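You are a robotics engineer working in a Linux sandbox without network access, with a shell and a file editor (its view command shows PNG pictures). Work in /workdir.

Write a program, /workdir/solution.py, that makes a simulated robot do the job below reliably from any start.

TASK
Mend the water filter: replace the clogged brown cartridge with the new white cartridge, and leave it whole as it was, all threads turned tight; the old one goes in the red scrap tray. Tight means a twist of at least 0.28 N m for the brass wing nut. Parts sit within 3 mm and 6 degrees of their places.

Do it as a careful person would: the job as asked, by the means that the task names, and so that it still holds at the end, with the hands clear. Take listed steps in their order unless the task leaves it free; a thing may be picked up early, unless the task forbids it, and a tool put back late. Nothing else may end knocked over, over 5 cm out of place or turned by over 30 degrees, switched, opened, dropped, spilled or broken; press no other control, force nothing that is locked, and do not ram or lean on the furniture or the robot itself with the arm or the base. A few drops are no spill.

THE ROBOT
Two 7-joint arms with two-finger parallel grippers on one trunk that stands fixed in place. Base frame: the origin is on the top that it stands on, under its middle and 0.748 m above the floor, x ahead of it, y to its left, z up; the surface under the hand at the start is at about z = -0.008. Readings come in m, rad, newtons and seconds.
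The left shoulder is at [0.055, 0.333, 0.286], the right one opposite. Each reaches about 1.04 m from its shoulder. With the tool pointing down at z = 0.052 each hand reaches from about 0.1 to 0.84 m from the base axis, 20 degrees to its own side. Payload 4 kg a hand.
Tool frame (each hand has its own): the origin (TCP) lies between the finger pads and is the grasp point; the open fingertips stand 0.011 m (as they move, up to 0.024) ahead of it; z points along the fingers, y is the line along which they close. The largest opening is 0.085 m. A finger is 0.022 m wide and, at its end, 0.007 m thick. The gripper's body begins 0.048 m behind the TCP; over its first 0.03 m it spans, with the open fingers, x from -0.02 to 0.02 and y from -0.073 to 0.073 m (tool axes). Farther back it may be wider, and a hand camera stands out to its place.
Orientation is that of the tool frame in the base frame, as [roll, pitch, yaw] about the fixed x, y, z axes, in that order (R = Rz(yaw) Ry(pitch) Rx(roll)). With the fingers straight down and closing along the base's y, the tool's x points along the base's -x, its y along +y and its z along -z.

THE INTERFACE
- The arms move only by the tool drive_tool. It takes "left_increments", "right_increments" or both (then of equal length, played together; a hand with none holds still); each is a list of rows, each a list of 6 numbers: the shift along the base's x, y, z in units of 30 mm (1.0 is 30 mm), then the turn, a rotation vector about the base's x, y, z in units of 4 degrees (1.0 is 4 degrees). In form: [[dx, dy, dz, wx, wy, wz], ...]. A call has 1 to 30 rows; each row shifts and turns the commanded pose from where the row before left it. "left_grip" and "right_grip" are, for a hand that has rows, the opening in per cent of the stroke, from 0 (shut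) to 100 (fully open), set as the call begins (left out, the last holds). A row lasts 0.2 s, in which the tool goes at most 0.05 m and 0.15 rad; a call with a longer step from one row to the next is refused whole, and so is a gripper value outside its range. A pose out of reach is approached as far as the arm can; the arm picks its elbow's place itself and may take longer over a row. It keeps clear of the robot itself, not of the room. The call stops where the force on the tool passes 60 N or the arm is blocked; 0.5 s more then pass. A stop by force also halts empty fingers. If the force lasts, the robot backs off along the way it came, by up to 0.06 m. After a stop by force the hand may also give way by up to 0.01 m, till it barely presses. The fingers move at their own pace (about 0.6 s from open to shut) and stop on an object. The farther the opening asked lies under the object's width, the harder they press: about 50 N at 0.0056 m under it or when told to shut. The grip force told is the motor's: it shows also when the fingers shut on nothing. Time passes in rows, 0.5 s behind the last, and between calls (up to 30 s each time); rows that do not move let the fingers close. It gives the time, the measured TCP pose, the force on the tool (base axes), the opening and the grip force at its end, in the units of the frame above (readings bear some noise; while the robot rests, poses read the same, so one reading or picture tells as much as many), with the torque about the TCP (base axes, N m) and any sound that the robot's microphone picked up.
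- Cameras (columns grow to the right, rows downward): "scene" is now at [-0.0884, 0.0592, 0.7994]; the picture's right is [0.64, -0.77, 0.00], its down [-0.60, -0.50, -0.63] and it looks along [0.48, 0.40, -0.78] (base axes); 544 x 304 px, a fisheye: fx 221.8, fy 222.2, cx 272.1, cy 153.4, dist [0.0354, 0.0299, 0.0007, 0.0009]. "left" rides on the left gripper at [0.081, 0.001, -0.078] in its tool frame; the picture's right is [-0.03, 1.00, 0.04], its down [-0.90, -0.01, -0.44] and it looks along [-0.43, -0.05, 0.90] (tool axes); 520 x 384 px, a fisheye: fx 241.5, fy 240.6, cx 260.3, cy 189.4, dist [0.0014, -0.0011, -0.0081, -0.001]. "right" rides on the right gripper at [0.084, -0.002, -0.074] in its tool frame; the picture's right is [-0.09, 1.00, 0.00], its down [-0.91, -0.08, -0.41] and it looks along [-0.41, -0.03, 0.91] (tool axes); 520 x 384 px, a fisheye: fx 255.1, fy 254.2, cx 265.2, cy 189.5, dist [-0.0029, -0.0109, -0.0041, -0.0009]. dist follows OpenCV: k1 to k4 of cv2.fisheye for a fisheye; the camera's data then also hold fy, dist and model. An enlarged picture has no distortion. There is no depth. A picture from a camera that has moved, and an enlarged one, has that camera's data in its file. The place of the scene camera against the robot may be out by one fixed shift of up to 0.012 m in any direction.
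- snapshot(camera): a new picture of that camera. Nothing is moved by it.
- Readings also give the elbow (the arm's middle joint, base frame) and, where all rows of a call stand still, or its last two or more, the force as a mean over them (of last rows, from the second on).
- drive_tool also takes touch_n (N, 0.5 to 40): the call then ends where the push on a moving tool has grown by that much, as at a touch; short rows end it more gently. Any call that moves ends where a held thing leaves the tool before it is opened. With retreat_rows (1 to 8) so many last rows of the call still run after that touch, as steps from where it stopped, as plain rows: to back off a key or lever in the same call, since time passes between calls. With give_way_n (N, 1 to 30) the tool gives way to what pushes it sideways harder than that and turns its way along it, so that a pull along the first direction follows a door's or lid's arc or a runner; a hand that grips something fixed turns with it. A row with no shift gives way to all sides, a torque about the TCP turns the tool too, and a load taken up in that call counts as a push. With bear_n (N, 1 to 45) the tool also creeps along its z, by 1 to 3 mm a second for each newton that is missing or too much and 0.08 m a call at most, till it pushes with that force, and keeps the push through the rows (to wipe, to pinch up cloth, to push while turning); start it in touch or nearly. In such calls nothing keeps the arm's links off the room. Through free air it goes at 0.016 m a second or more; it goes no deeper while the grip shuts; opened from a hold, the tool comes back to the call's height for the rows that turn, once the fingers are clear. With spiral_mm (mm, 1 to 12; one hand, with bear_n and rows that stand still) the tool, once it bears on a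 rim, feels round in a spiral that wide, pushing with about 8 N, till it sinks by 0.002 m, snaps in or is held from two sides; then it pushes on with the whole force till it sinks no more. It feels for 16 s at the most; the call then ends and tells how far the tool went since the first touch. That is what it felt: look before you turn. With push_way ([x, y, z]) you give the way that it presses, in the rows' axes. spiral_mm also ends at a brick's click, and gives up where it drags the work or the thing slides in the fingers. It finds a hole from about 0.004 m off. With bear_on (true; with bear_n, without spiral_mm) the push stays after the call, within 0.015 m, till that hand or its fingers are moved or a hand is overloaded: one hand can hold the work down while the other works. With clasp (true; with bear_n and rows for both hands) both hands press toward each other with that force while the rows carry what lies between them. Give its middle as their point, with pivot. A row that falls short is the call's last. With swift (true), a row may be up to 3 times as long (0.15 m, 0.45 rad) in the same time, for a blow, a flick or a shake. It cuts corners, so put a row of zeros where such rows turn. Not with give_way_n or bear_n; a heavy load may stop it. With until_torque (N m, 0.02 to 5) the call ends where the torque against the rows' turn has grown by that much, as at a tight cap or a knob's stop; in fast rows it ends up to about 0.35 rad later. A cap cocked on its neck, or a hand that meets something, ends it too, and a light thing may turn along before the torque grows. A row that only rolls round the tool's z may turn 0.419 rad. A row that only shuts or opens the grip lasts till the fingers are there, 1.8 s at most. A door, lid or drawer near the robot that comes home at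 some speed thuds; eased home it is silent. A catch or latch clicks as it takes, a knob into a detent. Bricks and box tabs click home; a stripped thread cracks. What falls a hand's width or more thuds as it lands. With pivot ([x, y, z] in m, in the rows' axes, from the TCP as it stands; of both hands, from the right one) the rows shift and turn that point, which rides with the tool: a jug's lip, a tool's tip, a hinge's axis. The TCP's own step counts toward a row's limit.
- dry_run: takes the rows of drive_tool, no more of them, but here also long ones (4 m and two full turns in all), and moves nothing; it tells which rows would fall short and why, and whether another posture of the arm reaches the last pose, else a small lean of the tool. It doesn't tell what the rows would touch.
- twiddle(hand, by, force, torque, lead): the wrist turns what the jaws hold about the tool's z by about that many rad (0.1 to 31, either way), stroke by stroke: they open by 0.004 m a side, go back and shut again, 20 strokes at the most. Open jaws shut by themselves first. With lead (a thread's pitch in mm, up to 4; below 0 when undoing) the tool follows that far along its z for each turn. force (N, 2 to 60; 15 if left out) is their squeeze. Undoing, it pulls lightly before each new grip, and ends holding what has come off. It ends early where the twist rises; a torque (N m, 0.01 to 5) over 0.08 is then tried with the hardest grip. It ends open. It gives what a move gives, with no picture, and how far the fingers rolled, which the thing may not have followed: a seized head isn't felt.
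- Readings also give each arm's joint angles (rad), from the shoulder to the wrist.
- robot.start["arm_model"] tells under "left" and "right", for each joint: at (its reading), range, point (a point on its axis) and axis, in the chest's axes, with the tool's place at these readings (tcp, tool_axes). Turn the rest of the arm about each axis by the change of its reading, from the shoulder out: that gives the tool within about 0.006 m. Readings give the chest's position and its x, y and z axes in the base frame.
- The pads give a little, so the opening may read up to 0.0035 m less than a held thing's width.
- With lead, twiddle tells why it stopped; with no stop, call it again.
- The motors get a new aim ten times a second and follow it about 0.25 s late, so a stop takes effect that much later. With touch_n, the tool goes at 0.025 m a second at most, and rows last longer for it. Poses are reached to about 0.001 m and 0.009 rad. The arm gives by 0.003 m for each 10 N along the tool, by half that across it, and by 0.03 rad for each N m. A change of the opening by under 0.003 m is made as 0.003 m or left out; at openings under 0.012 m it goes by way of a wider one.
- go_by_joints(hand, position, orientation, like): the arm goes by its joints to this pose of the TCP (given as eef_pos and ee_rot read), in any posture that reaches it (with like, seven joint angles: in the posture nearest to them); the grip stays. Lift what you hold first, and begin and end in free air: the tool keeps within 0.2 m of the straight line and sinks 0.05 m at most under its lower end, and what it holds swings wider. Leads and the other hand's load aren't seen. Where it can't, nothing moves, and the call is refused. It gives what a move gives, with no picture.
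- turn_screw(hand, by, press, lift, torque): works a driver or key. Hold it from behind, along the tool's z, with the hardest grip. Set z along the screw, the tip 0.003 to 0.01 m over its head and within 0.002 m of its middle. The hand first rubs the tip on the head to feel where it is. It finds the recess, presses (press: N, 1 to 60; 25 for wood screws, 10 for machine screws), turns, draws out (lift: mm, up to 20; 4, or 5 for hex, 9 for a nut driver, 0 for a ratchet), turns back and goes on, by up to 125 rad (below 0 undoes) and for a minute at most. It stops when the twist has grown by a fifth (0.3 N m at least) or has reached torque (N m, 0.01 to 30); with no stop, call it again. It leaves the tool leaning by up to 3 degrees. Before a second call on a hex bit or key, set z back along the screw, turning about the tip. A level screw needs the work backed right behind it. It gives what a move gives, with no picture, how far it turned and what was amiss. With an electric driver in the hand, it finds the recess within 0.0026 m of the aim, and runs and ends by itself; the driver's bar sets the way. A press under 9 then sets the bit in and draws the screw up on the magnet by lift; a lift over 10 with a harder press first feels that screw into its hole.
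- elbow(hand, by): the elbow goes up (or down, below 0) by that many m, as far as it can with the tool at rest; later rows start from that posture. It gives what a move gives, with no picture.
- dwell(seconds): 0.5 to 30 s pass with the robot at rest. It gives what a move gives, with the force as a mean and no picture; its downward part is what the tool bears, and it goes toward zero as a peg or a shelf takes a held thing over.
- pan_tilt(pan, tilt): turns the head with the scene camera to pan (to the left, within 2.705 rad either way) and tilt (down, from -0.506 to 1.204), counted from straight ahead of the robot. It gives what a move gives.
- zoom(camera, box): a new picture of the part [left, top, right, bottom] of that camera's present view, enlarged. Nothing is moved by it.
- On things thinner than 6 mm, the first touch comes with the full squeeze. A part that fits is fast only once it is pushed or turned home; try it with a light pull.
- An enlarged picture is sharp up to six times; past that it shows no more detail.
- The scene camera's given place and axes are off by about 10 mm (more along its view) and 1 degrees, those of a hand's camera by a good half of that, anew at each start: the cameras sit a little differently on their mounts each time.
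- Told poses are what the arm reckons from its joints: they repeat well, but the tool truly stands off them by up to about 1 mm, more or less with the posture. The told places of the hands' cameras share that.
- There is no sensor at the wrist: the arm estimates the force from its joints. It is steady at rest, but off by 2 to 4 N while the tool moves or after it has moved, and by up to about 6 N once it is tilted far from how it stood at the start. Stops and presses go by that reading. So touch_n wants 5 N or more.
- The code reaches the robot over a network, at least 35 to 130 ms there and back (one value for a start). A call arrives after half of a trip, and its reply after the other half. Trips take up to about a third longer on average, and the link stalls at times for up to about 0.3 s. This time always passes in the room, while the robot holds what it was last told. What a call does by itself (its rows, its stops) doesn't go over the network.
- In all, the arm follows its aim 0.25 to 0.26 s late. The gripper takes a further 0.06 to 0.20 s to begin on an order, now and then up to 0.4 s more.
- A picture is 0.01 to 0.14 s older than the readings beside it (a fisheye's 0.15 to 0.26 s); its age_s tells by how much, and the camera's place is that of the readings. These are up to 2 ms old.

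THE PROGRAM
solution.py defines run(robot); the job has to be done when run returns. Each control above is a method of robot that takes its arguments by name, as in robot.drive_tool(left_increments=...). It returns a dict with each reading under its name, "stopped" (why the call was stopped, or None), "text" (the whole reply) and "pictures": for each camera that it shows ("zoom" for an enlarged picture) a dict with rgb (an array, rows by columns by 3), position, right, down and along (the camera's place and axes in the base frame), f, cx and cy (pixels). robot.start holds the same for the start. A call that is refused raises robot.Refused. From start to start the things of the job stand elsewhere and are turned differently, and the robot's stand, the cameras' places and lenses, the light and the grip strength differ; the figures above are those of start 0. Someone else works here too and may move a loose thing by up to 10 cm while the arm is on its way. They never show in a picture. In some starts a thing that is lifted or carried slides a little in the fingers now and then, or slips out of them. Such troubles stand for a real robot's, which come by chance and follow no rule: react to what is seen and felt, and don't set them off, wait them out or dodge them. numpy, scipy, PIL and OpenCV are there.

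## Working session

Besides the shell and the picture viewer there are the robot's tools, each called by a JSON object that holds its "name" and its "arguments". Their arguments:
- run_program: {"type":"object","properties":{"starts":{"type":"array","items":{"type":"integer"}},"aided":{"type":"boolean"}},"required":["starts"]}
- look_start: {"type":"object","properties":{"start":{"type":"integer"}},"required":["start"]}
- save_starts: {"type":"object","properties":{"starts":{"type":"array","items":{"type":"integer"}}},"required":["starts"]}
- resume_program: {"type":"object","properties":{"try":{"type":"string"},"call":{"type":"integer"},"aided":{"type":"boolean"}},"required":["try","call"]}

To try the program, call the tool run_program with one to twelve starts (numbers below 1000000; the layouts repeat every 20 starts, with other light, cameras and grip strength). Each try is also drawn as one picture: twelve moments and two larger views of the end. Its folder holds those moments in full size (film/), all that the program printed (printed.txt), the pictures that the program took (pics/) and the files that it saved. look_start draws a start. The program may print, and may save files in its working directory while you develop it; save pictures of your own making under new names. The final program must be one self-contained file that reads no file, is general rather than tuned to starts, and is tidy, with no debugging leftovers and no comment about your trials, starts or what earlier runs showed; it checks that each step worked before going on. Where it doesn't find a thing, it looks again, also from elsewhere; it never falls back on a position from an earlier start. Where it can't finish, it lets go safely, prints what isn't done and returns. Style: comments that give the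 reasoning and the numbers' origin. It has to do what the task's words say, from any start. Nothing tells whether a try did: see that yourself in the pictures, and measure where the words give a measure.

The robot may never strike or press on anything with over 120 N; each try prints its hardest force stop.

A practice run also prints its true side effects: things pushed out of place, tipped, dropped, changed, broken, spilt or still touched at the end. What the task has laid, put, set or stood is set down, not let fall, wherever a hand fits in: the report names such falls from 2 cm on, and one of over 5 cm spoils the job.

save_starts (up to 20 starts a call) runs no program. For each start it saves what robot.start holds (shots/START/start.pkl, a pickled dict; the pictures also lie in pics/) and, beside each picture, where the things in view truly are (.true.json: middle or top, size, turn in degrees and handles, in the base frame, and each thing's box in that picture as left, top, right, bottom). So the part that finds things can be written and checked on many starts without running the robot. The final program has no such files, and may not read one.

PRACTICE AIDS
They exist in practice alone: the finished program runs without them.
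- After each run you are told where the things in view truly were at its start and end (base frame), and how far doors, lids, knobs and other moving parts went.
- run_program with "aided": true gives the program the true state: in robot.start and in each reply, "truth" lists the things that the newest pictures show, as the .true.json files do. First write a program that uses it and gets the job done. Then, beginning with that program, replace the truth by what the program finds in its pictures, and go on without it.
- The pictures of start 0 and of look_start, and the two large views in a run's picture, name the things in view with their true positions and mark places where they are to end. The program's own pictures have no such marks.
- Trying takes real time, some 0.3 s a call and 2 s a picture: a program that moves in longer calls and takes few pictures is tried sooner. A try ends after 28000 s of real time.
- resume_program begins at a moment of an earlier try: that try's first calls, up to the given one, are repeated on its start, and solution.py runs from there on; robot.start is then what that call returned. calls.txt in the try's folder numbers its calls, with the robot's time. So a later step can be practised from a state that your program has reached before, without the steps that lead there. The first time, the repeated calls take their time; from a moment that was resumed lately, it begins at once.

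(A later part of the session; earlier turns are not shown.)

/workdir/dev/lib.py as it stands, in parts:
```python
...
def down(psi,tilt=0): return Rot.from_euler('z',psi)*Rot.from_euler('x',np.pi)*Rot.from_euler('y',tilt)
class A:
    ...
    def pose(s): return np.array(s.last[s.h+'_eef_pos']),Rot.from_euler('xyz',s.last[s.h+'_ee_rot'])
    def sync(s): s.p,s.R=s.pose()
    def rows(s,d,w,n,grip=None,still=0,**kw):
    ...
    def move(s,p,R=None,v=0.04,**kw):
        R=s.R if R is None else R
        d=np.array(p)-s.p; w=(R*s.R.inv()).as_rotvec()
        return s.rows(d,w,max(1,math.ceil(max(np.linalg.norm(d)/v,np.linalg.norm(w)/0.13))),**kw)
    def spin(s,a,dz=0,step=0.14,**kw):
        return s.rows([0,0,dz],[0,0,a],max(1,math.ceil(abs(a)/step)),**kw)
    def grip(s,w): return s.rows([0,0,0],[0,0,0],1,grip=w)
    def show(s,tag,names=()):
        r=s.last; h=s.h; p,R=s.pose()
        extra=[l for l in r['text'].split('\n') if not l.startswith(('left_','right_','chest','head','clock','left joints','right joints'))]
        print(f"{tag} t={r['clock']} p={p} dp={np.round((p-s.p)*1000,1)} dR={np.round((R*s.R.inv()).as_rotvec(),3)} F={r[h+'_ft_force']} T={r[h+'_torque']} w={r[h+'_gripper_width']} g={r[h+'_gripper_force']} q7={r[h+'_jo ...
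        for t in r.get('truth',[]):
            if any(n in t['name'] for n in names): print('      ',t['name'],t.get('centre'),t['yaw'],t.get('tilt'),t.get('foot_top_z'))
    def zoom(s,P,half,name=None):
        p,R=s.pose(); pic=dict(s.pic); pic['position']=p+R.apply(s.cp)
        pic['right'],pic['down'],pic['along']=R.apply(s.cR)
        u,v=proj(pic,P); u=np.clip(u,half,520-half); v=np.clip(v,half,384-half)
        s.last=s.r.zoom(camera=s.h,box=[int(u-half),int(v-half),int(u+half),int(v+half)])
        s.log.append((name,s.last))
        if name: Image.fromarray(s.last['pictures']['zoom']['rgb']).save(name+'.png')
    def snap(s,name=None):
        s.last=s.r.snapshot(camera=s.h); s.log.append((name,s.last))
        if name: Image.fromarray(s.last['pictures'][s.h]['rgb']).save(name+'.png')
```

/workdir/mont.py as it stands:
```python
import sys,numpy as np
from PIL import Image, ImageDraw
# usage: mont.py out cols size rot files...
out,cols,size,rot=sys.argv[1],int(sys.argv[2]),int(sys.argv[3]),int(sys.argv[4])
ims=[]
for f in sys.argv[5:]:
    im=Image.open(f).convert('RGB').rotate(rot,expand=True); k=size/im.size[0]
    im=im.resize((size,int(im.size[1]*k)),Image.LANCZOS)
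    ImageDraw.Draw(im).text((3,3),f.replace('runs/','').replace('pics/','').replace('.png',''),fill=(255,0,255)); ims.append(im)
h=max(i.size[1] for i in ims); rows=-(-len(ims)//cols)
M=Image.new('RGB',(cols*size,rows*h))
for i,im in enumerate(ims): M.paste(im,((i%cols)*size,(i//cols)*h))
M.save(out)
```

{"name": "run_program", "arguments": {"starts": [1], "aided": true}}

```text
start 1: the program ran to its end; ended at 152 s after 88 calls; force stops 0; side effects: bore nut is still touched; picture: runs/004_start1/film.png
truly, at the start (base frame, m): white cartridge middle [0.292, -0.2, 0.037], turned -159.0 degrees; black sealing cap middle [0.299, -0.041, 0.131], turned -91.0 degrees; clear filter dome middle [0.299, -0.041, 0.102], turned -91.0 degrees; brass wing nut middle [0.299, -0.041, 0.18], turned -91.0 degrees; clogged brown cartridge middle [0.299, -0.041, 0.081], turned -91.0 degrees; bore scrap top [0.297, 0.209, -0.004], turned -87.0 degrees; leaflet middle [0.579, -0.007, 0.124], turned -105.0 degrees; red scrap tray middle [0.297, 0.209, 0.007], turned -87.0 degrees
truly, at the end (base frame, m): white cartridge middle [0.292, -0.2, 0.037], turned -159.0 degrees; black sealing cap middle [0.299, -0.041, 0.131], turned -91.0 degrees; clear filter dome middle [0.299, -0.041, 0.102], turned -91.0 degrees; brass wing nut middle [0.3, -0.041, 0.188], turned 88.0 degrees; clogged brown cartridge middle [0.299, -0.041, 0.081], turned -91.0 degrees; bore scrap top [0.297, 0.209, -0.004], turned -87.0 degrees; leaflet middle [0.579, -0.007, 0.124], turned -105.0 degrees; red scrap tray middle [0.297, 0.209, 0.007], turned -87.0 degrees
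 p=[ 0.2988 -0.0416  0.2013] dp=[-0.2 -0.6  0.3] dR=[-0.003 -0.004 -0.005] F=[-3.3, -4.3, 3.8] T=[0.14, 0.23, -0.13] w=0.0168 g=70.6 q7=0.354  
       brass wing nut [0.299, -0.041, 0.186] -92.0 0 [0.175, 0.197]
open t=126.2 p=[ 0.2987 -0.0416  0.2012] dp=[-0.3 -0.6  0.2] dR=[-0.002 -0.004 -0.001] F=[1.1, -0.7, 0.2] T=[0.17, 0.23, -0.13] w=0.0504 g=0.1 q7=0.356  
       brass wing nut [0.299, -0.041, 0.186] -92.0 0 [0.175, 0.197]
back t=129.7 p=[ 0.2993 -0.0412  0.2   ] dp=[ 0.3 -0.2 -1. ] dR=[ 0.     0.002 -0.009] F=[0.7, 0.6, 3.4] T=[-0.25, 0.19, 0.0] w=0.0504 g=0.0 q7=-1.574  
grip t=131.1 p=[ 0.2987 -0.0409  0.2001] dp=[-0.3  0.1 -0.9] dR=[ 0.002  0.004 -0.009] F=[-2.4, 0.0, 3.1] T=[-0.13, 0.15, 0.0] w=0.0168 g=70.4 q7=-1.574  
turn t=134.0 p=[ 0.2986 -0.0411  0.2009] dp=[-0.4 -0.1 -0.1] dR=[-0.    -0.002 -0.005] F=[-3.6, -2.8, 1.0] T=[-0.11, 0.14, -0.09] w=0.0168 g=70.0 q7=0.38  
       brass wing nut [0.299, -0.041, 0.187] 88.0 0 [0.176, 0.197]
open t=135.2 p=[ 0.2992 -0.041   0.2008] dp=[ 0.2  0.  -0.2] dR=[-0.    -0.002 -0.005] F=[-0.2, -1.0, 1.8] T=[-0.08, 0.1, -0.08] w=0.0504 g=0.0 q7=0.382  
       brass wing nut [0.299, -0.041, 0.187] 88.0 0 [0.176, 0.197]
back t=138.9 p=[ 0.2991 -0.0407  0.2014] dp=[ 0.1  0.3 -0.6] dR=[ 0.003  0.002 -0.011] F=[1.6, -0.5, 0.5] T=[-0.06, 0.22, -0.03] w=0.0504 g=0.0 q7=-1.545  
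grip t=140.2 p=[ 0.2986 -0.0407  0.2014] dp=[-0.4  0.3 -0.6] dR=[ 0.003  0.004 -0.009] F=[-0.1, 0.2, 0.9] T=[-0.17, 0.31, -0.03] w=0.0168 g=70.8 q7=-1.545  
turn t=143.2 p=[ 0.2986 -0.0418  0.202 ] dp=[-0.4 -0.8  0. ] dR=[-0.002 -0.002 -0.008] F=[-4.2, -5.0, 4.2] T=[-0.04, 0.27, -0.18] w=0.0168 g=70.7 q7=0.386  
       brass wing nut [0.299, -0.041, 0.187] -92.0 0 [0.176, 0.198]
open t=144.8 p=[ 0.2986 -0.0418  0.202 ] dp=[-0.4 -0.8  0. ] dR=[-0.002 -0.004 -0.005] F=[0.4, -0.4, 1.6] T=[-0.07, 0.25, -0.14] w=0.0504 g=0.1 q7=0.387  
       brass wing nut [0.299, -0.041, 0.187] -92.0 0 [0.176, 0.198]
back t=148.3 p=[ 0.2996 -0.0407  0.2017] dp=[ 0.6  0.3 -0.3] dR=[ 0.005  0.003 -0.004] F=[2.1, 0.2, 1.8] T=[-0.21, 0.41, -0.05] w=0.0504 g=0.1 q7=-1.531  
grip t=149.4 p=[ 0.2987 -0.0408  0.2017] dp=[-0.3  0.2 -0.3] dR=[ 0.005  0.005 -0.004] F=[-1.6, 0.4, 1.9] T=[-0.21, 0.28, -0.04] w=0.0168 g=70.8 q7=-1.531  
turn t=152.4 p=[ 0.2989 -0.0413  0.2022] dp=[-0.1 -0.3  0.2] dR=[ 0.     0.002 -0.005] F=[-1.8, -1.9, 5.0] T=[-0.13, 0.26, -0.2] w=0.0168 g=70.7 q7=0.415  
       brass wing nut [0.3, -0.041, 0.188] 88.0 0 [0.177, 0.199]
125.87941861152649
```

```bash
cd /workdir; R=runs/004_start1; head -48 $R/printed.txt | cut -c1-260; python3 mont.py pics/m.png 3 400 180 $R/n[012356].png; grep -c . $R/printed.txt; grep -v "^ " $R/printed.txt | grep "\['" | cut -c150-
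```

```text
L t=4.7 p=[0.3883 0.2948 0.4181] dp=[ -11.7 -105.2   -1.9] dR=[-0.002 -0.002  0.53 ] F=[0.7, -1.5, -0.4] T=[0.11, 0.04, 0.17] w=0.0852 g=0.1 q7=3.061  ['left hand out of reach, approached as far as the arm can: row 9 (row 9: joint 6, 7 at its end (1 is at the 
above t=7.9 p=[ 0.2992 -0.041   0.2599] dp=[ 0.2  0.  -0.1] dR=[-0.004 -0.002 -0.002] F=[-1.1, -1.4, 0.9] T=[0.0, -0.16, 0.13] w=0.0852 g=0.2 q7=0.878  
dw t=9.4 p=[ 0.2993 -0.0409  0.2597] dp=[ 0.3  0.1 -0.3] dR=[-0.    -0.002  0.002] F=[0.2, -0.3, 1.1] T=[-0.08, 0.03, 0.12] w=0.0852 g=0.1 q7=0.881  
dw t=12.0 p=[ 0.2993 -0.041   0.2596] dp=[ 0.3  0.  -0.4] dR=[-0.    -0.002  0.002] F=[0.3, -0.3, 1.2] T=[-0.11, 0.04, 0.13] w=0.0852 g=0.0 q7=0.881  
spun t=15.2 p=[ 0.2993 -0.0409  0.2595] dp=[ 0.3  0.1 -0.5] dR=[ 0.002 -0.006 -0.004] F=[1.2, -0.7, 3.4] T=[0.0, 0.3, 0.07] w=0.0504 g=0.1 q7=-1.552  
dw t=16.7 p=[ 0.2992 -0.0409  0.2594] dp=[ 0.2  0.1 -0.6] dR=[ 0.004 -0.002  0.001] F=[1.7, -0.8, 3.1] T=[0.02, 0.36, 0.06] w=0.0504 g=0.0 q7=-1.548  
low t=18.7 p=[ 0.2993 -0.0407  0.1939] dp=[ 0.3  0.3 -1.1] dR=[ 0.002 -0.004  0.001] F=[0.8, -0.5, 2.2] T=[0.04, 0.15, 0.08] w=0.0504 g=0.1 q7=-1.48  
dw t=20.2 p=[ 0.2993 -0.0406  0.1943] dp=[ 0.3  0.4 -0.7] dR=[ 0.002 -0.004  0.001] F=[0.7, -0.5, 2.2] T=[0.04, 0.17, 0.07] w=0.0504 g=0.1 q7=-1.48  
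grip t=21.9 p=[ 0.2987 -0.0408  0.1942] dp=[-0.3  0.2 -0.8] dR=[0.002 0.001 0.001] F=[-3.3, 0.1, 3.4] T=[-0.05, 0.03, 0.06] w=0.0168 g=71.1 q7=-1.48  
       brass wing nut [0.299, -0.041, 0.18] -91.0 0 [0.169, 0.191]
dw t=23.5 p=[ 0.2987 -0.0408  0.1942] dp=[-0.3  0.2 -0.8] dR=[0.002 0.001 0.001] F=[-0.8, 0.1, 0.6] T=[-0.05, 0.64, 0.01] w=0.0168 g=70.6 q7=-1.48  
turn t=24.6 p=[ 0.2988 -0.0407  0.1942] dp=[-0.2  0.3 -0.8] dR=[0.002 0.004 0.002] F=[-3.4, -2.4, 3.1] T=[0.16, 0.27, 0.02] w=0.0168 g=70.4 q7=-1.408  
       brass wing nut [0.299, -0.041, 0.18] -86.0 0 [0.169, 0.191]
turn t=25.6 p=[ 0.2987 -0.0408  0.1942] dp=[-0.3  0.2 -0.8] dR=[ 0.001  0.004 -0.003] F=[-3.3, -1.2, 2.6] T=[-0.02, 0.26, 0.03] w=0.0168 g=70.3 q7=-1.342  
       brass wing nut [0.299, -0.041, 0.18] -81.0 0 [0.169, 0.191]
turn t=26.5 p=[ 0.2987 -0.0408  0.1942] dp=[-0.3  0.2 -0.8] dR=[ 0.001  0.004 -0.002] F=[-4.4, -0.1, 2.3] T=[-0.02, 0.07, -0.03] w=0.0168 g=71.1 q7=-1.262  
       brass wing nut [0.299, -0.041, 0.18] -76.0 0 [0.169, 0.191]
turn t=27.5 p=[ 0.2987 -0.0408  0.1942] dp=[-0.3  0.2 -0.8] dR=[ 0.001  0.004 -0.004] F=[-3.3, -0.1, 2.0] T=[-0.05, 0.17, -0.04] w=0.0168 g=70.8 q7=-1.194  
       brass wing nut [0.299, -0.041, 0.18] -71.0 0 [0.169, 0.191]
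turn t=28.4 p=[ 0.2987 -0.0408  0.1942] dp=[-0.3  0.2 -0.8] dR=[ 0.     0.004 -0.   ] F=[-5.0, -1.2, 2.3] T=[0.05, 0.01, 0.11] w=0.0168 g=70.4 q7=-1.122  
       brass wing nut [0.299, -0.041, 0.18] -66.0 0 [0.169, 0.191]
turn t=29.4 p=[ 0.2987 -0.0408  0.1942] dp=[-0.3  0.2 -0.8] dR=[ 0.     0.004 -0.002] F=[-4.2, -0.9, 3.3] T=[0.11, 0.02, 0.03] w=0.0168 g=70.6 q7=-1.054  
       brass wing nut [0.299, -0.041, 0.18] -61.0 0 [0.169, 0.191]
turn t=30.7 p=[ 0.2986 -0.0409  0.1943] dp=[-0.4  0.1 -0.7] dR=[ 0.001  0.004 -0.003] F=[-5.4, -1.2, 3.0] T=[0.26, -0.08, -0.07] w=0.0168 g=70.4 q7=-0.637  
       brass wing nut [0.299, -0.041, 0.18] -31.0 0 [0.169, 0.191]
turn t=32.1 p=[ 0.2985 -0.041   0.1945] dp=[-0.5  0.  -0.5] dR=[-0.001  0.005 -0.001] F=[-4.0, -0.7, 3.1] T=[-0.08, 0.11, -0.05] w=0.0168 g=70.8 q7=-0.223  
       brass wing nut [0.299, -0.041, 0.18] -1.0 0 [0.169, 0.191]
turn t=33.4 p=[ 0.2985 -0.0411  0.1946] dp=[-0.5 -0.1 -0.4] dR=[-0.002  0.005 -0.005] F=[-4.0, -0.4, 2.0] T=[-0.15, 0.08, -0.04] w=0.0168 g=70.7 q7=0.18  
       brass wing nut [0.299, -0.041, 0.18] 28.0 0 [0.169, 0.191]
turn t=34.8 p=[ 0.2985 -0.0411  0.1947] dp=[-0.5 -0.1 -0.3] dR=[-0.005  0.001 -0.002] F=[-4.8, -2.2, 2.7] T=[0.16, 0.03, 0.02] w=0.0168 g=71.0 q7=0.611  
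       brass wing nut [0.299, -0.041, 0.18] 59.0 0 [0.17, 0.191]
turn t=36.2 p=[ 0.2986 -0.0411  0.1948] dp=[-0.4 -0.1 -0.2] dR=[-0.003 -0.002  0.001] F=[-5.2, 0.4, 1.9] T=[-0.15, -0.13, 0.0] w=0.0168 g=70.6 q7=1.051  
       brass wing nut [0.299, -0.041, 0.18] 89.0 0 [0.17, 0.191]
open t=38.4 p=[ 0.2987 -0.0411  0.1947] dp=[-0.3 -0.1 -0.3] dR=[-0.003 -0.002  0.002] F=[-0.4, -0.6, 3.6] T=[0.06, -0.05, -0.02] w=0.0504 g=0.0 q7=1.052  
       brass wing nut [0.299, -0.041, 0.18] 89.0 0 [0.17, 0.191]
back t=42.4 p=[ 0.2996 -0.0407  0.1954] dp=[ 0.6  0.3 -0.6] dR=[ 0.     0.004 -0.002] F=[0.6, -0.7, 1.5] T=[0.04, 0.16, -0.07] w=0.0504 g=0.2 q7=-1.395  
grip t=43.5 p=[ 0.2991 -0.0406  0.1954] dp=[ 0.1  0.4 -0.6] dR=[ 0.     0.006 -0.002] F=[-1.5, -2.1, 1.1] T=[0.23, 0.22, -0.09] w=0.0168 g=71.0 q7=-1.395  
turn t=46.4 p=[ 0.2987 -0.0416  0.1962] dp=[-0.3 -0.6  0.2] dR=[-0.002 -0.004 -0.   ] F=[-3.9, -6.1, 3.4] T=[0.12, 0.01, -0.1] w=0.0168 g=71.2 q7=0.363  
       brass wing nut [0.299, -0.041, 0.181] -91.0 0 [0.17, 0.192]
open t=48.6 p=[ 0.2987 -0.0415  0.1962] dp=[-0.3 -0.5  0.2] dR=[-0.002 -0.006  0.006] F=[-0.3, -0.8, 1.1] T=[-0.01, 0.04, -0.12] w=0.0504 g=0.1 q7=0.368  
       brass wing nut [0.299, -0.041, 0.181] -91.0 0 [0.17, 0.192]
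back t=52.1 p=[ 0.2993 -0.0409  0.1955] dp=[ 0.3  0.1 -0.5] dR=[0.003 0.002 0.   ] F=[0.2, -1.8, 1.3] T=[0.26, 0.03, -0.02] w=0.0504 g=0.1 q7=-1.531  
grip t=53.3 p=[ 0.2988 -0.0409  0.1956] dp=[-0.2  0.1 -0.4] dR=[0.004 0.006 0.001] F=[-2.7, -1.9, 1.8] T=[0.32, 0.02, 0.01] w=0.0168 g=71.1 q7=-1.531  
turn t=56.3 p=[ 0.2985 -0.0414  0.1961] dp=[-0.5 -0.4  0.1] dR=[-0.002 -0.004 -0.001] F=[-3.2, -3.7, 3.6] T=[-0.19, 0.27, -0.01] w=0.0168 g=70.4 q7=0.384  
       brass wing nut [0.299, -0.041, 0.182] 89.0 0 [0.171, 0.193]
open t=58.5 p=[ 0.2985 -0.0414  0.1961] dp=[-0.5 -0.4  0.1] dR=[-0.002 -0.004 -0.003] F=[1.7, 0.5, 0.9] T=[-0.12, 0.31, 0.01] w=0.0504 g=0.0 q7=0.384  
       brass wing nut [0.299, -0.041, 0.182] 89.0 0 [0.171, 0.193]
back t=62.1 p=[ 0.2991 -0.0407  0.1965] dp=[ 0.1  0.3 -0.5] dR=[0.004 0.004 0.003] F=[0.4, -0.8, 0.4] T=[0.01, 0.12, -0.02] w=0.0504 g=0.1 q7=-1.504  
106
  ['left hand out of reach, approached as far as the arm can: row 9 (row 9: joint 6, 7 at its end (1 is at the shoulder); short by 0.01 m and 0.052 rad)']
```

View /workdir/pics/m.png

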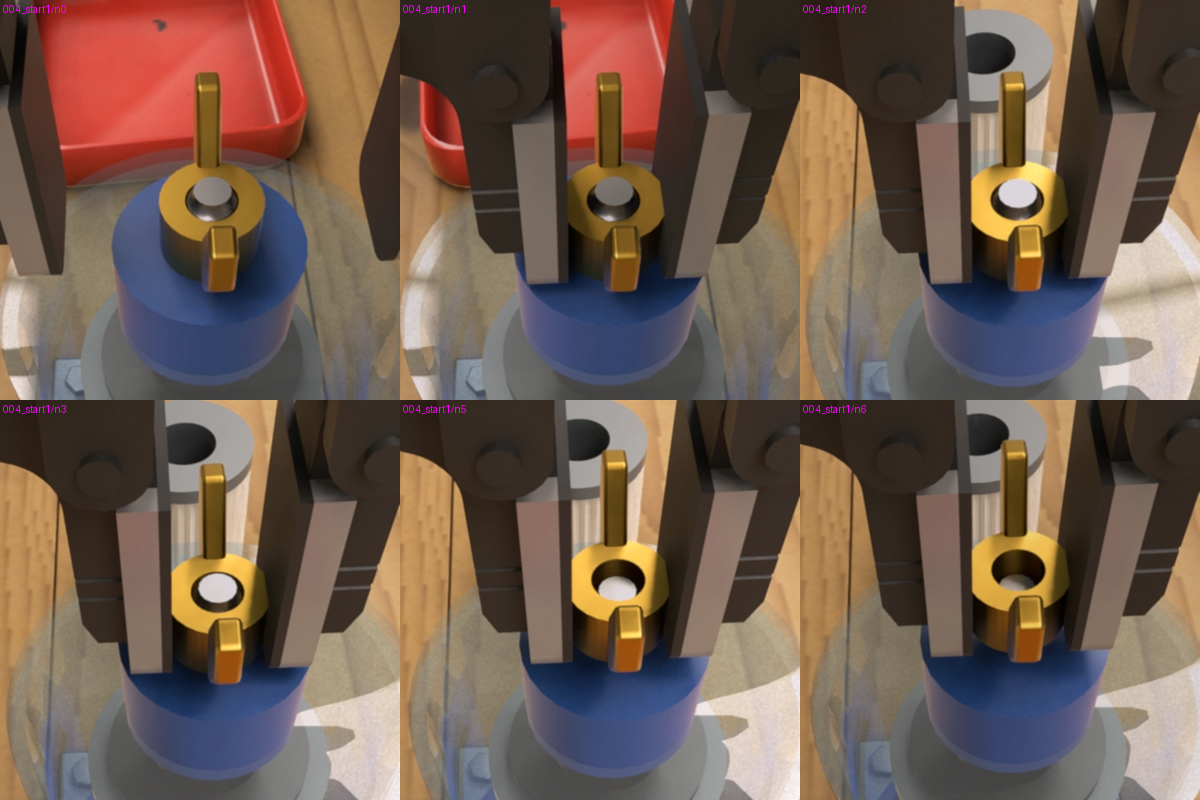

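```bash
cd /workdir && cat > dev/e3.py <<'E'
def run(robot):
    t0=time.time()
    a=A(robot,'right')
    a.p=np.array([0.299,-0.041,0.202]); a.R=down(np.radians(89))
    c=a.p.copy()
    def tr(n): return [t for t in a.last['truth'] if n in t['name']][0]
    off=False
    for k in range(12):
        a.grip(0.05)
        a.spin(-np.pi,step=0.4)
        zb=tr('wing nut')['foot_top_z'][0]
        a.move([c[0],c[1],zb+0.026])
        a.grip(0); a.show('grip')
        for j in range(2):
            a.spin(np.pi/2,step=0.3); a.show('turn',['nut'])
            z0=a.pose()[0][2]
            a.rows([0,0,0.004],[0,0,0],1); a.show('pull',['nut'])
            if a.pose()[0][2]-z0>0.003: off=True;break
            a.rows([0,0,-0.004],[0,0,0],1)
        if off: break
    a.zoom(a.p-[0,0,0.02],60,'off0')
    a.rows([0,0,0.02],[0,0,0],3); a.show('up',['nut'])
    a.zoom(a.p-[0,0,0.03],80,'off1')
    print(time.time()-t0)
E
cat dev/lib.py dev/e3.py > solution.py; tail -2 runs/004_start1/calls.txt
```

```text
87 149.4 s drive_tool
88 152.4 s drive_tool
```

{"name": "resume_program", "arguments": {"try": "004_start1", "call": 88, "aided": true}}

```text
start 1: the program ran to its end; ended at 162 s after 10 calls; force stops 0; side effects: bore nut is still touched; picture: runs/005_start1/film.png
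truly, at the start (base frame, m): white cartridge middle [0.292, -0.2, 0.037], turned -159.0 degrees; black sealing cap middle [0.299, -0.041, 0.131], turned -91.0 degrees; clear filter dome middle [0.299, -0.041, 0.102], turned -91.0 degrees; brass wing nut middle [0.299, -0.041, 0.18], turned -91.0 degrees; clogged brown cartridge middle [0.299, -0.041, 0.081], turned -91.0 degrees; bore scrap top [0.297, 0.209, -0.004], turned -87.0 degrees; leaflet middle [0.579, -0.007, 0.124], turned -105.0 degrees; red scrap tray middle [0.297, 0.209, 0.007], turned -87.0 degrees
truly, at the end (base frame, m): white cartridge middle [0.292, -0.2, 0.037], turned -159.0 degrees; black sealing cap middle [0.299, -0.041, 0.131], turned -91.0 degrees; clear filter dome middle [0.299, -0.041, 0.102], turned -91.0 degrees; brass wing nut middle [0.3, -0.041, 0.212], turned 177.0 degrees; clogged brown cartridge middle [0.299, -0.041, 0.081], turned -91.0 degrees; bore scrap top [0.297, 0.209, -0.004], turned -87.0 degrees; leaflet middle [0.579, -0.007, 0.124], turned -105.0 degrees; red scrap tray middle [0.297, 0.209, 0.007], turned -87.0 degrees
grip t=158.5 p=[ 0.299  -0.0413  0.2026] dp=[ 0.  -0.3 -0.4] dR=[ 0.003  0.003 -0.006] F=[-0.2, -0.3, 1.4] T=[-0.03, 0.06, 0.01] w=0.0168 g=70.7 q7=-1.508  
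turn t=160.3 p=[ 0.2994 -0.0409  0.2027] dp=[ 0.4  0.1 -0.3] dR=[-0.006  0.002 -0.006] F=[0.6, -0.5, 1.2] T=[-0.23, 0.29, 0.01] w=0.0168 g=70.8 q7=-0.702  
       brass wing nut [0.3, -0.041, 0.188] 178.0 0 [0.177, 0.199]
pull t=161.0 p=[ 0.2997 -0.041   0.2061] dp=[ 0.7  0.  -0.9] dR=[-0.004  0.002 -0.009] F=[0.3, -0.7, 1.2] T=[-0.13, 0.16, -0.12] w=0.0168 g=70.8 q7=-0.705  
       brass wing nut [0.3, -0.041, 0.191] 177.0 0 [0.18, 0.202]
up t=162.4 p=[ 0.2995 -0.0407  0.2267] dp=[ 0.5  0.3 -0.3] dR=[-0.004  0.002 -0.009] F=[0.0, -1.2, 1.4] T=[0.12, 0.14, -0.06] w=0.0168 g=70.5 q7=-0.73  
       brass wing nut [0.3, -0.041, 0.212] 177.0 0 [0.201, 0.223]
9.130240678787231
```

```bash
cd /workdir && cat > dev/e4.py <<'E'
def run(robot):
    t0=time.time()
    a=A(robot,'right')
    psi=np.radians(179); a.R=down(psi)
    c=np.array([0.299,-0.041])
    def tr(n): return [t for t in a.last['truth'] if n in t['name']][0]
    def at(xy,z): return np.array([xy[0],xy[1],z])
    zt=-0.0085
    a.spin(-np.radians(79),step=0.3)
    def park(xy,z,name,w):
        a.move(at(xy,a.p[2])); a.move(at(xy,z+0.008)); a.show('pre',[name])
        a.move(at(xy,z-0.004),v=0.002,touch_n=5); a.show('touch',[name]); a.sync()
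        a.grip(w); a.show('open',[name])
        a.move(at(xy,z+0.05)); a.show('up',[name]); a.zoom(at(xy,z-0.02),70,'park_'+name)
        a.move(at(xy,0.25))
    park([0.38,-0.28],zt+0.026,'nut',0.05)
    # dome
    a.move(at(c,0.25),grip=0.06); a.zoom(at(c,0.169),60,'rod0')
    a.move(at(c,0.169+0.008)); a.zoom(at(c,0.165),80,'knob0'); a.grip(0); a.show('dome grip',['dome'])
    a.move(at(c,0.169+0.008+0.02),v=0.005); a.show('lift',['dome'])
    a.move(at(c,0.169+0.008+0.16),v=0.02); a.show('lift',['dome']); a.snap('dome_up'); a.zoom(a.p-[0,0,0.01],80,'knob1')
    park([0.15,-0.10],0.177-0.036+zt,'dome',0.06)
    a.move(at(c,0.25),grip=0.06); a.zoom(at(c,0.14),60,'cap0')
    a.move(at(c,0.143+0.012),v=0.01,touch_n=10); a.show('cap low'); a.zoom(at(c,0.14),100,'cap1'); a.grip(0); a.show('cap grip',['cap'])
    a.move(at(c,0.165),v=0.005); a.show('lift',['cap'])
    a.move(at(c,0.225),v=0.02); a.show('lift',['cap']); a.zoom(a.p-[0,0,0.02],100,'cap2')
    park([0.28,-0.31],0.155-0.119+zt,'cap',0.06)
    a.move(at(c,0.25),grip=0.085); a.zoom(at(c,0.13),70,'old0')
    a.move(at(c,0.127+0.004),v=0.01,touch_n=10); a.show('old low'); a.snap('old1'); 
    a.move(at(c,0.127-0.03),v=0.002,touch_n=6); a.show('old lower'); a.sync(); a.snap('old2')
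    a.move(a.p+[0,0,0.006]); a.grip(0); a.show('old grip',['brown'])
    a.move(a.p+[0,0,0.02],v=0.005); a.show('lift',['brown'])
    a.move(a.p+[0,0,0.14],v=0.02); a.show('lift',['brown']); a.snap('old3')
    print(time.time()-t0)
E
cat dev/lib.py dev/e4.py > solution.py; tail -2 runs/005_start1/calls.txt
```

```text
97 162.4 s drive_tool
98 162.4 s zoom
```

{"name": "resume_program", "arguments": {"try": "005_start1", "call": 98, "aided": true}}

```text
start 1: the program crashed; ended at 184 s after 17 calls; force stops 0; side effects: bore dome is still touched; picture: runs/006_start1/film.png
truly, at the start (base frame, m): white cartridge middle [0.292, -0.2, 0.037], turned -159.0 degrees; black sealing cap middle [0.299, -0.041, 0.131], turned -91.0 degrees; clear filter dome middle [0.299, -0.041, 0.102], turned -91.0 degrees; brass wing nut middle [0.299, -0.041, 0.18], turned -91.0 degrees; clogged brown cartridge middle [0.299, -0.041, 0.081], turned -91.0 degrees; bore scrap top [0.297, 0.209, -0.004], turned -87.0 degrees; leaflet middle [0.579, -0.007, 0.124], turned -105.0 degrees; red scrap tray middle [0.297, 0.209, 0.007], turned -87.0 degrees
truly, at the end (base frame, m): white cartridge middle [0.292, -0.2, 0.037], turned -159.0 degrees; black sealing cap middle [0.299, -0.041, 0.131], turned -91.0 degrees; clear filter dome middle [0.3, -0.041, 0.263], turned -91.0 degrees; brass wing nut middle [0.38, -0.28, 0.002], turned 98.0 degrees; clogged brown cartridge middle [0.299, -0.041, 0.081], turned -91.0 degrees; bore scrap top [0.297, 0.209, -0.004], turned -87.0 degrees; leaflet middle [0.579, -0.007, 0.124], turned -105.0 degrees; red scrap tray middle [0.297, 0.209, 0.007], turned -87.0 degrees
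06  0.0174] dp=[-0.4 -0.6  3.9] dR=[ 0.001 -0.003  3.135] F=[0.5, -1.0, 1.8] T=[0.05, 0.13, 0.12] w=0.0168 g=70.8 q7=-0.471 stopped in row 6 (right hand): the force on the tool changed by as much as was asked; the commanded pose now lies on the row's line, as far along as the tool got ["stopped in row 6 (right hand): the force on the tool changed by as much as was asked; the commanded pose now lies on the row's line, as far along as the tool got"]
       brass wing nut [0.38, -0.28, 0.002] 98.0 0 [-0.008, 0.013]
open t=171.0 p=[ 0.3795 -0.2806  0.0173] dp=[-0.1  0.  -0.1] dR=[-0.  0.  0.] F=[0.5, -0.9, 1.4] T=[0.07, 0.14, 0.12] w=0.0504 g=0.2 q7=-0.471  
       brass wing nut [0.38, -0.28, 0.002] 98.0 0 [-0.008, 0.013]
up t=172.0 p=[ 0.3804 -0.2799  0.068 ] dp=[0.4 0.1 0.5] dR=[ 0.001 -0.004 -0.001] F=[-0.2, -0.4, 0.2] T=[0.07, -0.06, -0.13] w=0.0504 g=0.2 q7=-0.665  
       brass wing nut [0.38, -0.28, 0.002] 98.0 0 [-0.008, 0.013]
dome grip t=180.2 p=[ 0.2987 -0.0405  0.1771] dp=[-0.3  0.5  0.1] dR=[-0.002 -0.002  0.001] F=[0.5, 0.2, 1.9] T=[-0.04, 0.11, -0.12] w=0.0327 g=69.6 q7=-1.595  
       clear filter dome [0.3, -0.041, 0.103] -91.0 0 [0.036, 0.169]
lift t=181.7 p=[ 0.2989 -0.0408  0.1971] dp=[-0.1  0.2  0.1] dR=[-0.002 -0.002  0.001] F=[1.3, -0.6, -0.7] T=[0.14, 0.37, -0.07] w=0.0327 g=69.7 q7=-1.63  
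       clear filter dome [0.3, -0.041, 0.123] -91.0 0 [0.056, 0.189]
lift t=184.0 p=[ 0.299  -0.0406  0.3372] dp=[0.  0.4 0.2] dR=[-0.002 -0.002  0.001] F=[1.2, -1.4, -0.4] T=[0.24, 0.27, 0.0] w=0.0327 g=69.9 q7=-1.808  
       clear filter dome [0.3, -0.041, 0.263] -91.0 0 [0.196, 0.329]
Traceback (most recent call last):
  File "solution.py", line 73, in run
    a.move(at(c,0.169+0.008+0.16),v=0.02); a.show('lift',['dome']); a.snap('dome_up'); a.zoom(a.p-[0,0,0.01],80,'knob1')
                                                                                       ~~~~~~^^^^^^^^^^^^^^^^^^^^^^^^^^^
  File "solution.py", line 44, in zoom
    p,R=s.pose(); pic=dict(s.pic); pic['position']=p+R.apply(s.cp)
        ~~~~~~^^
  File "solution.py", line 19, in pose
    def pose(s): return np.array(s.last[s.h+'_eef_pos']),Rot.from_euler('xyz',s.last[s.h+'_ee_rot'])
                                 ~~~~~~^^^^^^^^^^^^^^^^
KeyError: 'right_eef_pos'
```

```bash
cd /workdir && python3 - <<'E'
s=open('dev/lib.py').read()
s=s.replace("s.last=s.r.zoom(camera=s.h,box=[int(u-half),int(v-half),int(u+half),int(v+half)])","z=s.r.zoom(camera=s.h,box=[int(u-half),int(v-half),int(u+half),int(v+half)]); s.keys=list(z); s.last={**s.last,**z}")
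s=s.replace("s.last=s.r.snapshot(camera=s.h);","z=s.r.snapshot(camera=s.h); s.keys=list(z); s.last={**s.last,**z};")
s=s.replace("{r['stopped'] or ''} {extra or ''}","{extra or ''}").replace("extra=[l for l","extra=[l.replace(\"the commanded pose now lies on the row's line, as far along as the tool got\",'').replace('the force on the tool changed by as much as was asked','TOUCH') for l")
open('dev/lib.py','w').write(s)
s=open('dev/e4.py').read()
s=s.replace("np.radians(179)","np.radians(-1)").replace("print(time.time()-t0)","print(time.time()-t0,a.keys); a.zoom(a.p,100,'old4'); print(a.keys)")
open('dev/e4.py','w').write(s)
E
cat dev/lib.py dev/e4.py > solution.py
```

```text
(no output)
```

{"name": "resume_program", "arguments": {"try": "005_start1", "call": 98, "aided": true}}

```text
start 1: the program ran to its end; ended at 228 s after 52 calls; force stops 1, the hardest at 74 N; side effects: none; picture: runs/007_start1/film.png
truly, at the start (base frame, m): white cartridge middle [0.292, -0.2, 0.037], turned -159.0 degrees; black sealing cap middle [0.299, -0.041, 0.131], turned -91.0 degrees; clear filter dome middle [0.299, -0.041, 0.102], turned -91.0 degrees; brass wing nut middle [0.299, -0.041, 0.18], turned -91.0 degrees; clogged brown cartridge middle [0.299, -0.041, 0.081], turned -91.0 degrees; bore scrap top [0.297, 0.209, -0.004], turned -87.0 degrees; leaflet middle [0.579, -0.007, 0.124], turned -105.0 degrees; red scrap tray middle [0.297, 0.209, 0.007], turned -87.0 degrees
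truly, at the end (base frame, m): white cartridge middle [0.292, -0.2, 0.037], turned -159.0 degrees; black sealing cap middle [0.279, -0.307, 0.003], turned -99.0 degrees; clear filter dome middle [0.151, -0.101, 0.058], turned -91.0 degrees; brass wing nut middle [0.38, -0.28, 0.002], turned 98.0 degrees; clogged brown cartridge middle [0.299, -0.041, 0.081], turned -91.0 degrees; bore scrap top [0.297, 0.209, -0.004], turned -87.0 degrees; leaflet middle [0.579, -0.007, 0.124], turned -105.0 degrees; red scrap tray middle [0.297, 0.209, 0.007], turned -87.0 degrees
] -91.0 0 [0.043, 0.067]
touch t=211.2 p=[ 0.2827 -0.3093  0.0701] dp=[ 2.7  0.7 46.6] dR=[0.001 0.004 0.005] F=[-0.4, -0.1, 2.9] T=[-0.05, 0.09, 0.15] w=0.0231 g=70.4 q7=-1.484 ['right hand out of reach, approached as far as the arm can: row 6 (row 6: joint 1, 3, 4 at its end (1 is at the shoulder); short by 0.003 m and 0.0 rad)']
       black sealing cap [0.283, -0.31, 0.046] -91.0 0 [0.034, 0.058]
open t=212.4 p=[ 0.2827 -0.3093  0.0701] dp=[0. 0. 0.] dR=[0. 0. 0.] F=[-0.3, -0.3, 3.0] T=[-0.02, 0.09, 0.14] w=0.0597 g=0.0 q7=-1.484 
       black sealing cap [0.279, -0.307, 0.003] -99.0 0 [-0.008, 0.015]
up t=213.1 p=[ 0.2797 -0.3099  0.0777] dp=[-0.3  0.1  0.2] dR=[0. 0. 0.] F=[1.0, 0.1, 1.0] T=[0.14, 0.3, -0.08] w=0.0597 g=0.2 q7=-1.477 
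       black sealing cap [0.279, -0.307, 0.003] -99.0 0 [-0.008, 0.015]
old low t=220.9 p=[ 0.2996 -0.0431  0.1917] dp=[ 0.6 -2.1 60.7] dR=[0.007 0.001 0.001] F=[2.0, 0.3, 1.2] T=[-0.14, 0.36, -0.1] w=0.0852 g=0.1 q7=-3.067 ['right hand out of reach, approached as far as the arm can: row 7 (row 7: joint 1, 7 at its end (1 is at the shoulder); short by 0.011 m and 0.0 rad)']
old lower t=223.2 p=[ 0.3    -0.0454  0.1789] dp=[ 1.  -4.4 81.9] dR=[0.01 0.01 0.  ] F=[0.0, -1.0, 1.2] T=[0.04, 0.16, 0.11] w=0.0852 g=0.1 q7=-3.058 ['right hand out of reach, approached as far as the arm can: row 8 (row 8: joint 1, 7 at its end (1 is at the shoulder); short by 0.004 m and 0.0 rad)']
old grip t=225.7 p=[ 0.2993 -0.0452  0.1845] dp=[-0.7  0.2 -0.4] dR=[-0.001  0.001  0.   ] F=[-0.4, -1.7, 3.0] T=[-0.16, 0.55, 0.11] w=0.0075 g=71.4 q7=-3.026 
       clogged brown cartridge [0.299, -0.041, 0.081] -91.0 0 [0.036, 0.127]
lift t=227.0 p=[ 0.2994 -0.0452  0.1845] dp=[ -0.6   0.2 -20.4] dR=[0.001 0.002 0.001] F=[4.6, 12.2, -49.8] T=[-0.04, -0.26, 0.02] w=0.0075 g=70.9 q7=-2.925 
       clogged brown cartridge [0.299, -0.041, 0.081] -91.0 0 [0.036, 0.127]
lift t=227.8 p=[ 0.2993 -0.0452  0.1845] dp=[  -0.7    0.2 -160.4] dR=[0.001 0.    0.001] F=[0.6, -1.4, 2.4] T=[-0.09, 0.4, 0.23] w=0.0075 g=70.6 q7=-2.927 ['stops so far: 1, the hardest at 74 N', 'stopped in row 2 (right hand): the force on the tool passed its limit at 74 N (the readings are from after the stop); the commanded pose is now the measured one']
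       clogged brown cartridge [0.299, -0.041, 0.081] -91.0 0 [0.036, 0.127]
59.80540108680725 ['stopped', 'text', 'taken', 'truth', 'pictures']
['stopped', 'text', '1.76 times; it has an f, cx and cy of its own', 'truth', 'pictures']
```

```bash
cd /workdir; R=runs/007_start1; sed -n 15,32p $R/printed.txt | cut -c1-260; python3 mont.py pics/m.png 4 380 180 runs/005_start1/off1.png $R/{park_nut,rod0,knob0,knob1,dome_up,park_dome,cap0,cap1,cap2,park_cap,old0}.png
```

```text
pre t=187.2 p=[ 0.1507 -0.1008  0.1407] dp=[ 0.7 -0.8  0.2] dR=[-0.  0. -0.] F=[-0.3, -0.8, 0.8] T=[-0.01, 0.03, 0.02] w=0.0327 g=70.5 q7=-1.627 
       clear filter dome [0.152, -0.101, 0.066] -92.0 0 [-0.001, 0.132]
touch t=189.2 p=[ 0.1502 -0.1008  0.133 ] dp=[ 0.2 -0.8  4.5] dR=[-0.     0.001 -0.   ] F=[0.3, -0.5, 1.6] T=[-0.03, 0.13, 0.04] w=0.0327 g=70.0 q7=-1.606 ['stopped in row 7 (right hand): TOUCH; ']
       clear filter dome [0.151, -0.101, 0.058] -91.0 0 [-0.008, 0.125]
open t=190.3 p=[ 0.1502 -0.1008  0.133 ] dp=[0. 0. 0.] dR=[0. 0. 0.] F=[0.2, -0.3, 1.2] T=[0.0, 0.07, 0.04] w=0.06 g=0.0 q7=-1.606 
       clear filter dome [0.151, -0.101, 0.058] -91.0 0 [-0.008, 0.125]
up t=191.3 p=[ 0.15   -0.0993  0.1819] dp=[ 0.   0.7 -0.6] dR=[ 0.002 -0.001 -0.   ] F=[2.2, -0.7, 0.7] T=[0.04, 0.43, -0.2] w=0.06 g=0.0 q7=-1.721 
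       clear filter dome [0.151, -0.101, 0.058] -91.0 0 [-0.008, 0.125]
cap low t=200.1 p=[ 0.2985 -0.041   0.1549] dp=[-0.5  0.  -0.1] dR=[-0.    -0.    -0.001] F=[0.5, -0.2, 2.6] T=[-0.03, 0.07, 0.14] w=0.06 g=0.0 q7=-1.536 
cap grip t=201.6 p=[ 0.2994 -0.041   0.1547] dp=[ 0.4  0.  -0.3] dR=[-0.    -0.    -0.001] F=[0.5, -1.4, 1.6] T=[0.14, 0.16, 0.1] w=0.0231 g=71.5 q7=-1.525 
       black sealing cap [0.3, -0.041, 0.131] -91.0 0 [0.119, 0.143]
lift t=202.8 p=[ 0.2993 -0.0408  0.1651] dp=[0.3 0.2 0.1] dR=[-0.    -0.    -0.001] F=[0.3, -2.1, 2.1] T=[0.19, 0.08, -0.15] w=0.0231 g=70.6 q7=-1.545 
       black sealing cap [0.3, -0.041, 0.141] -91.0 0 [0.129, 0.153]
lift t=203.9 p=[ 0.2993 -0.0409  0.2248] dp=[ 0.3  0.1 -0.2] dR=[-0.    -0.    -0.001] F=[1.0, -0.5, 1.5] T=[-0.02, 0.07, 0.0] w=0.0231 g=71.0 q7=-1.648 
       black sealing cap [0.3, -0.041, 0.201] -91.0 0 [0.189, 0.213]
pre t=209.5 p=[ 0.2809 -0.309   0.0794] dp=[ 0.9  1.  43.9] dR=[-0.001 -0.003  0.007] F=[0.5, -1.3, 0.8] T=[0.16, 0.19, 0.13] w=0.0231 g=70.8 q7=-1.473 ['right hand out of reach, approached as far as the arm can: row 4 (row 4: joint 1, 3, 4 at its end (1 is at
       black sealing cap [0.282, -0.309, 0.055] -91.0 0 [0.043, 0.067]
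touch t=211.2 p=[ 0.2827 -0.3093  0.0701] dp=[ 2.7  0.7 46.6] dR=[0.001 0.004 0.005] F=[-0.4, -0.1, 2.9] T=[-0.05, 0.09, 0.15] w=0.0231 g=70.4 q7=-1.484 ['right hand out of reach, approached as far as the arm can: row 6 (row 6: joint 1, 3, 4 at its end (1 is a
```

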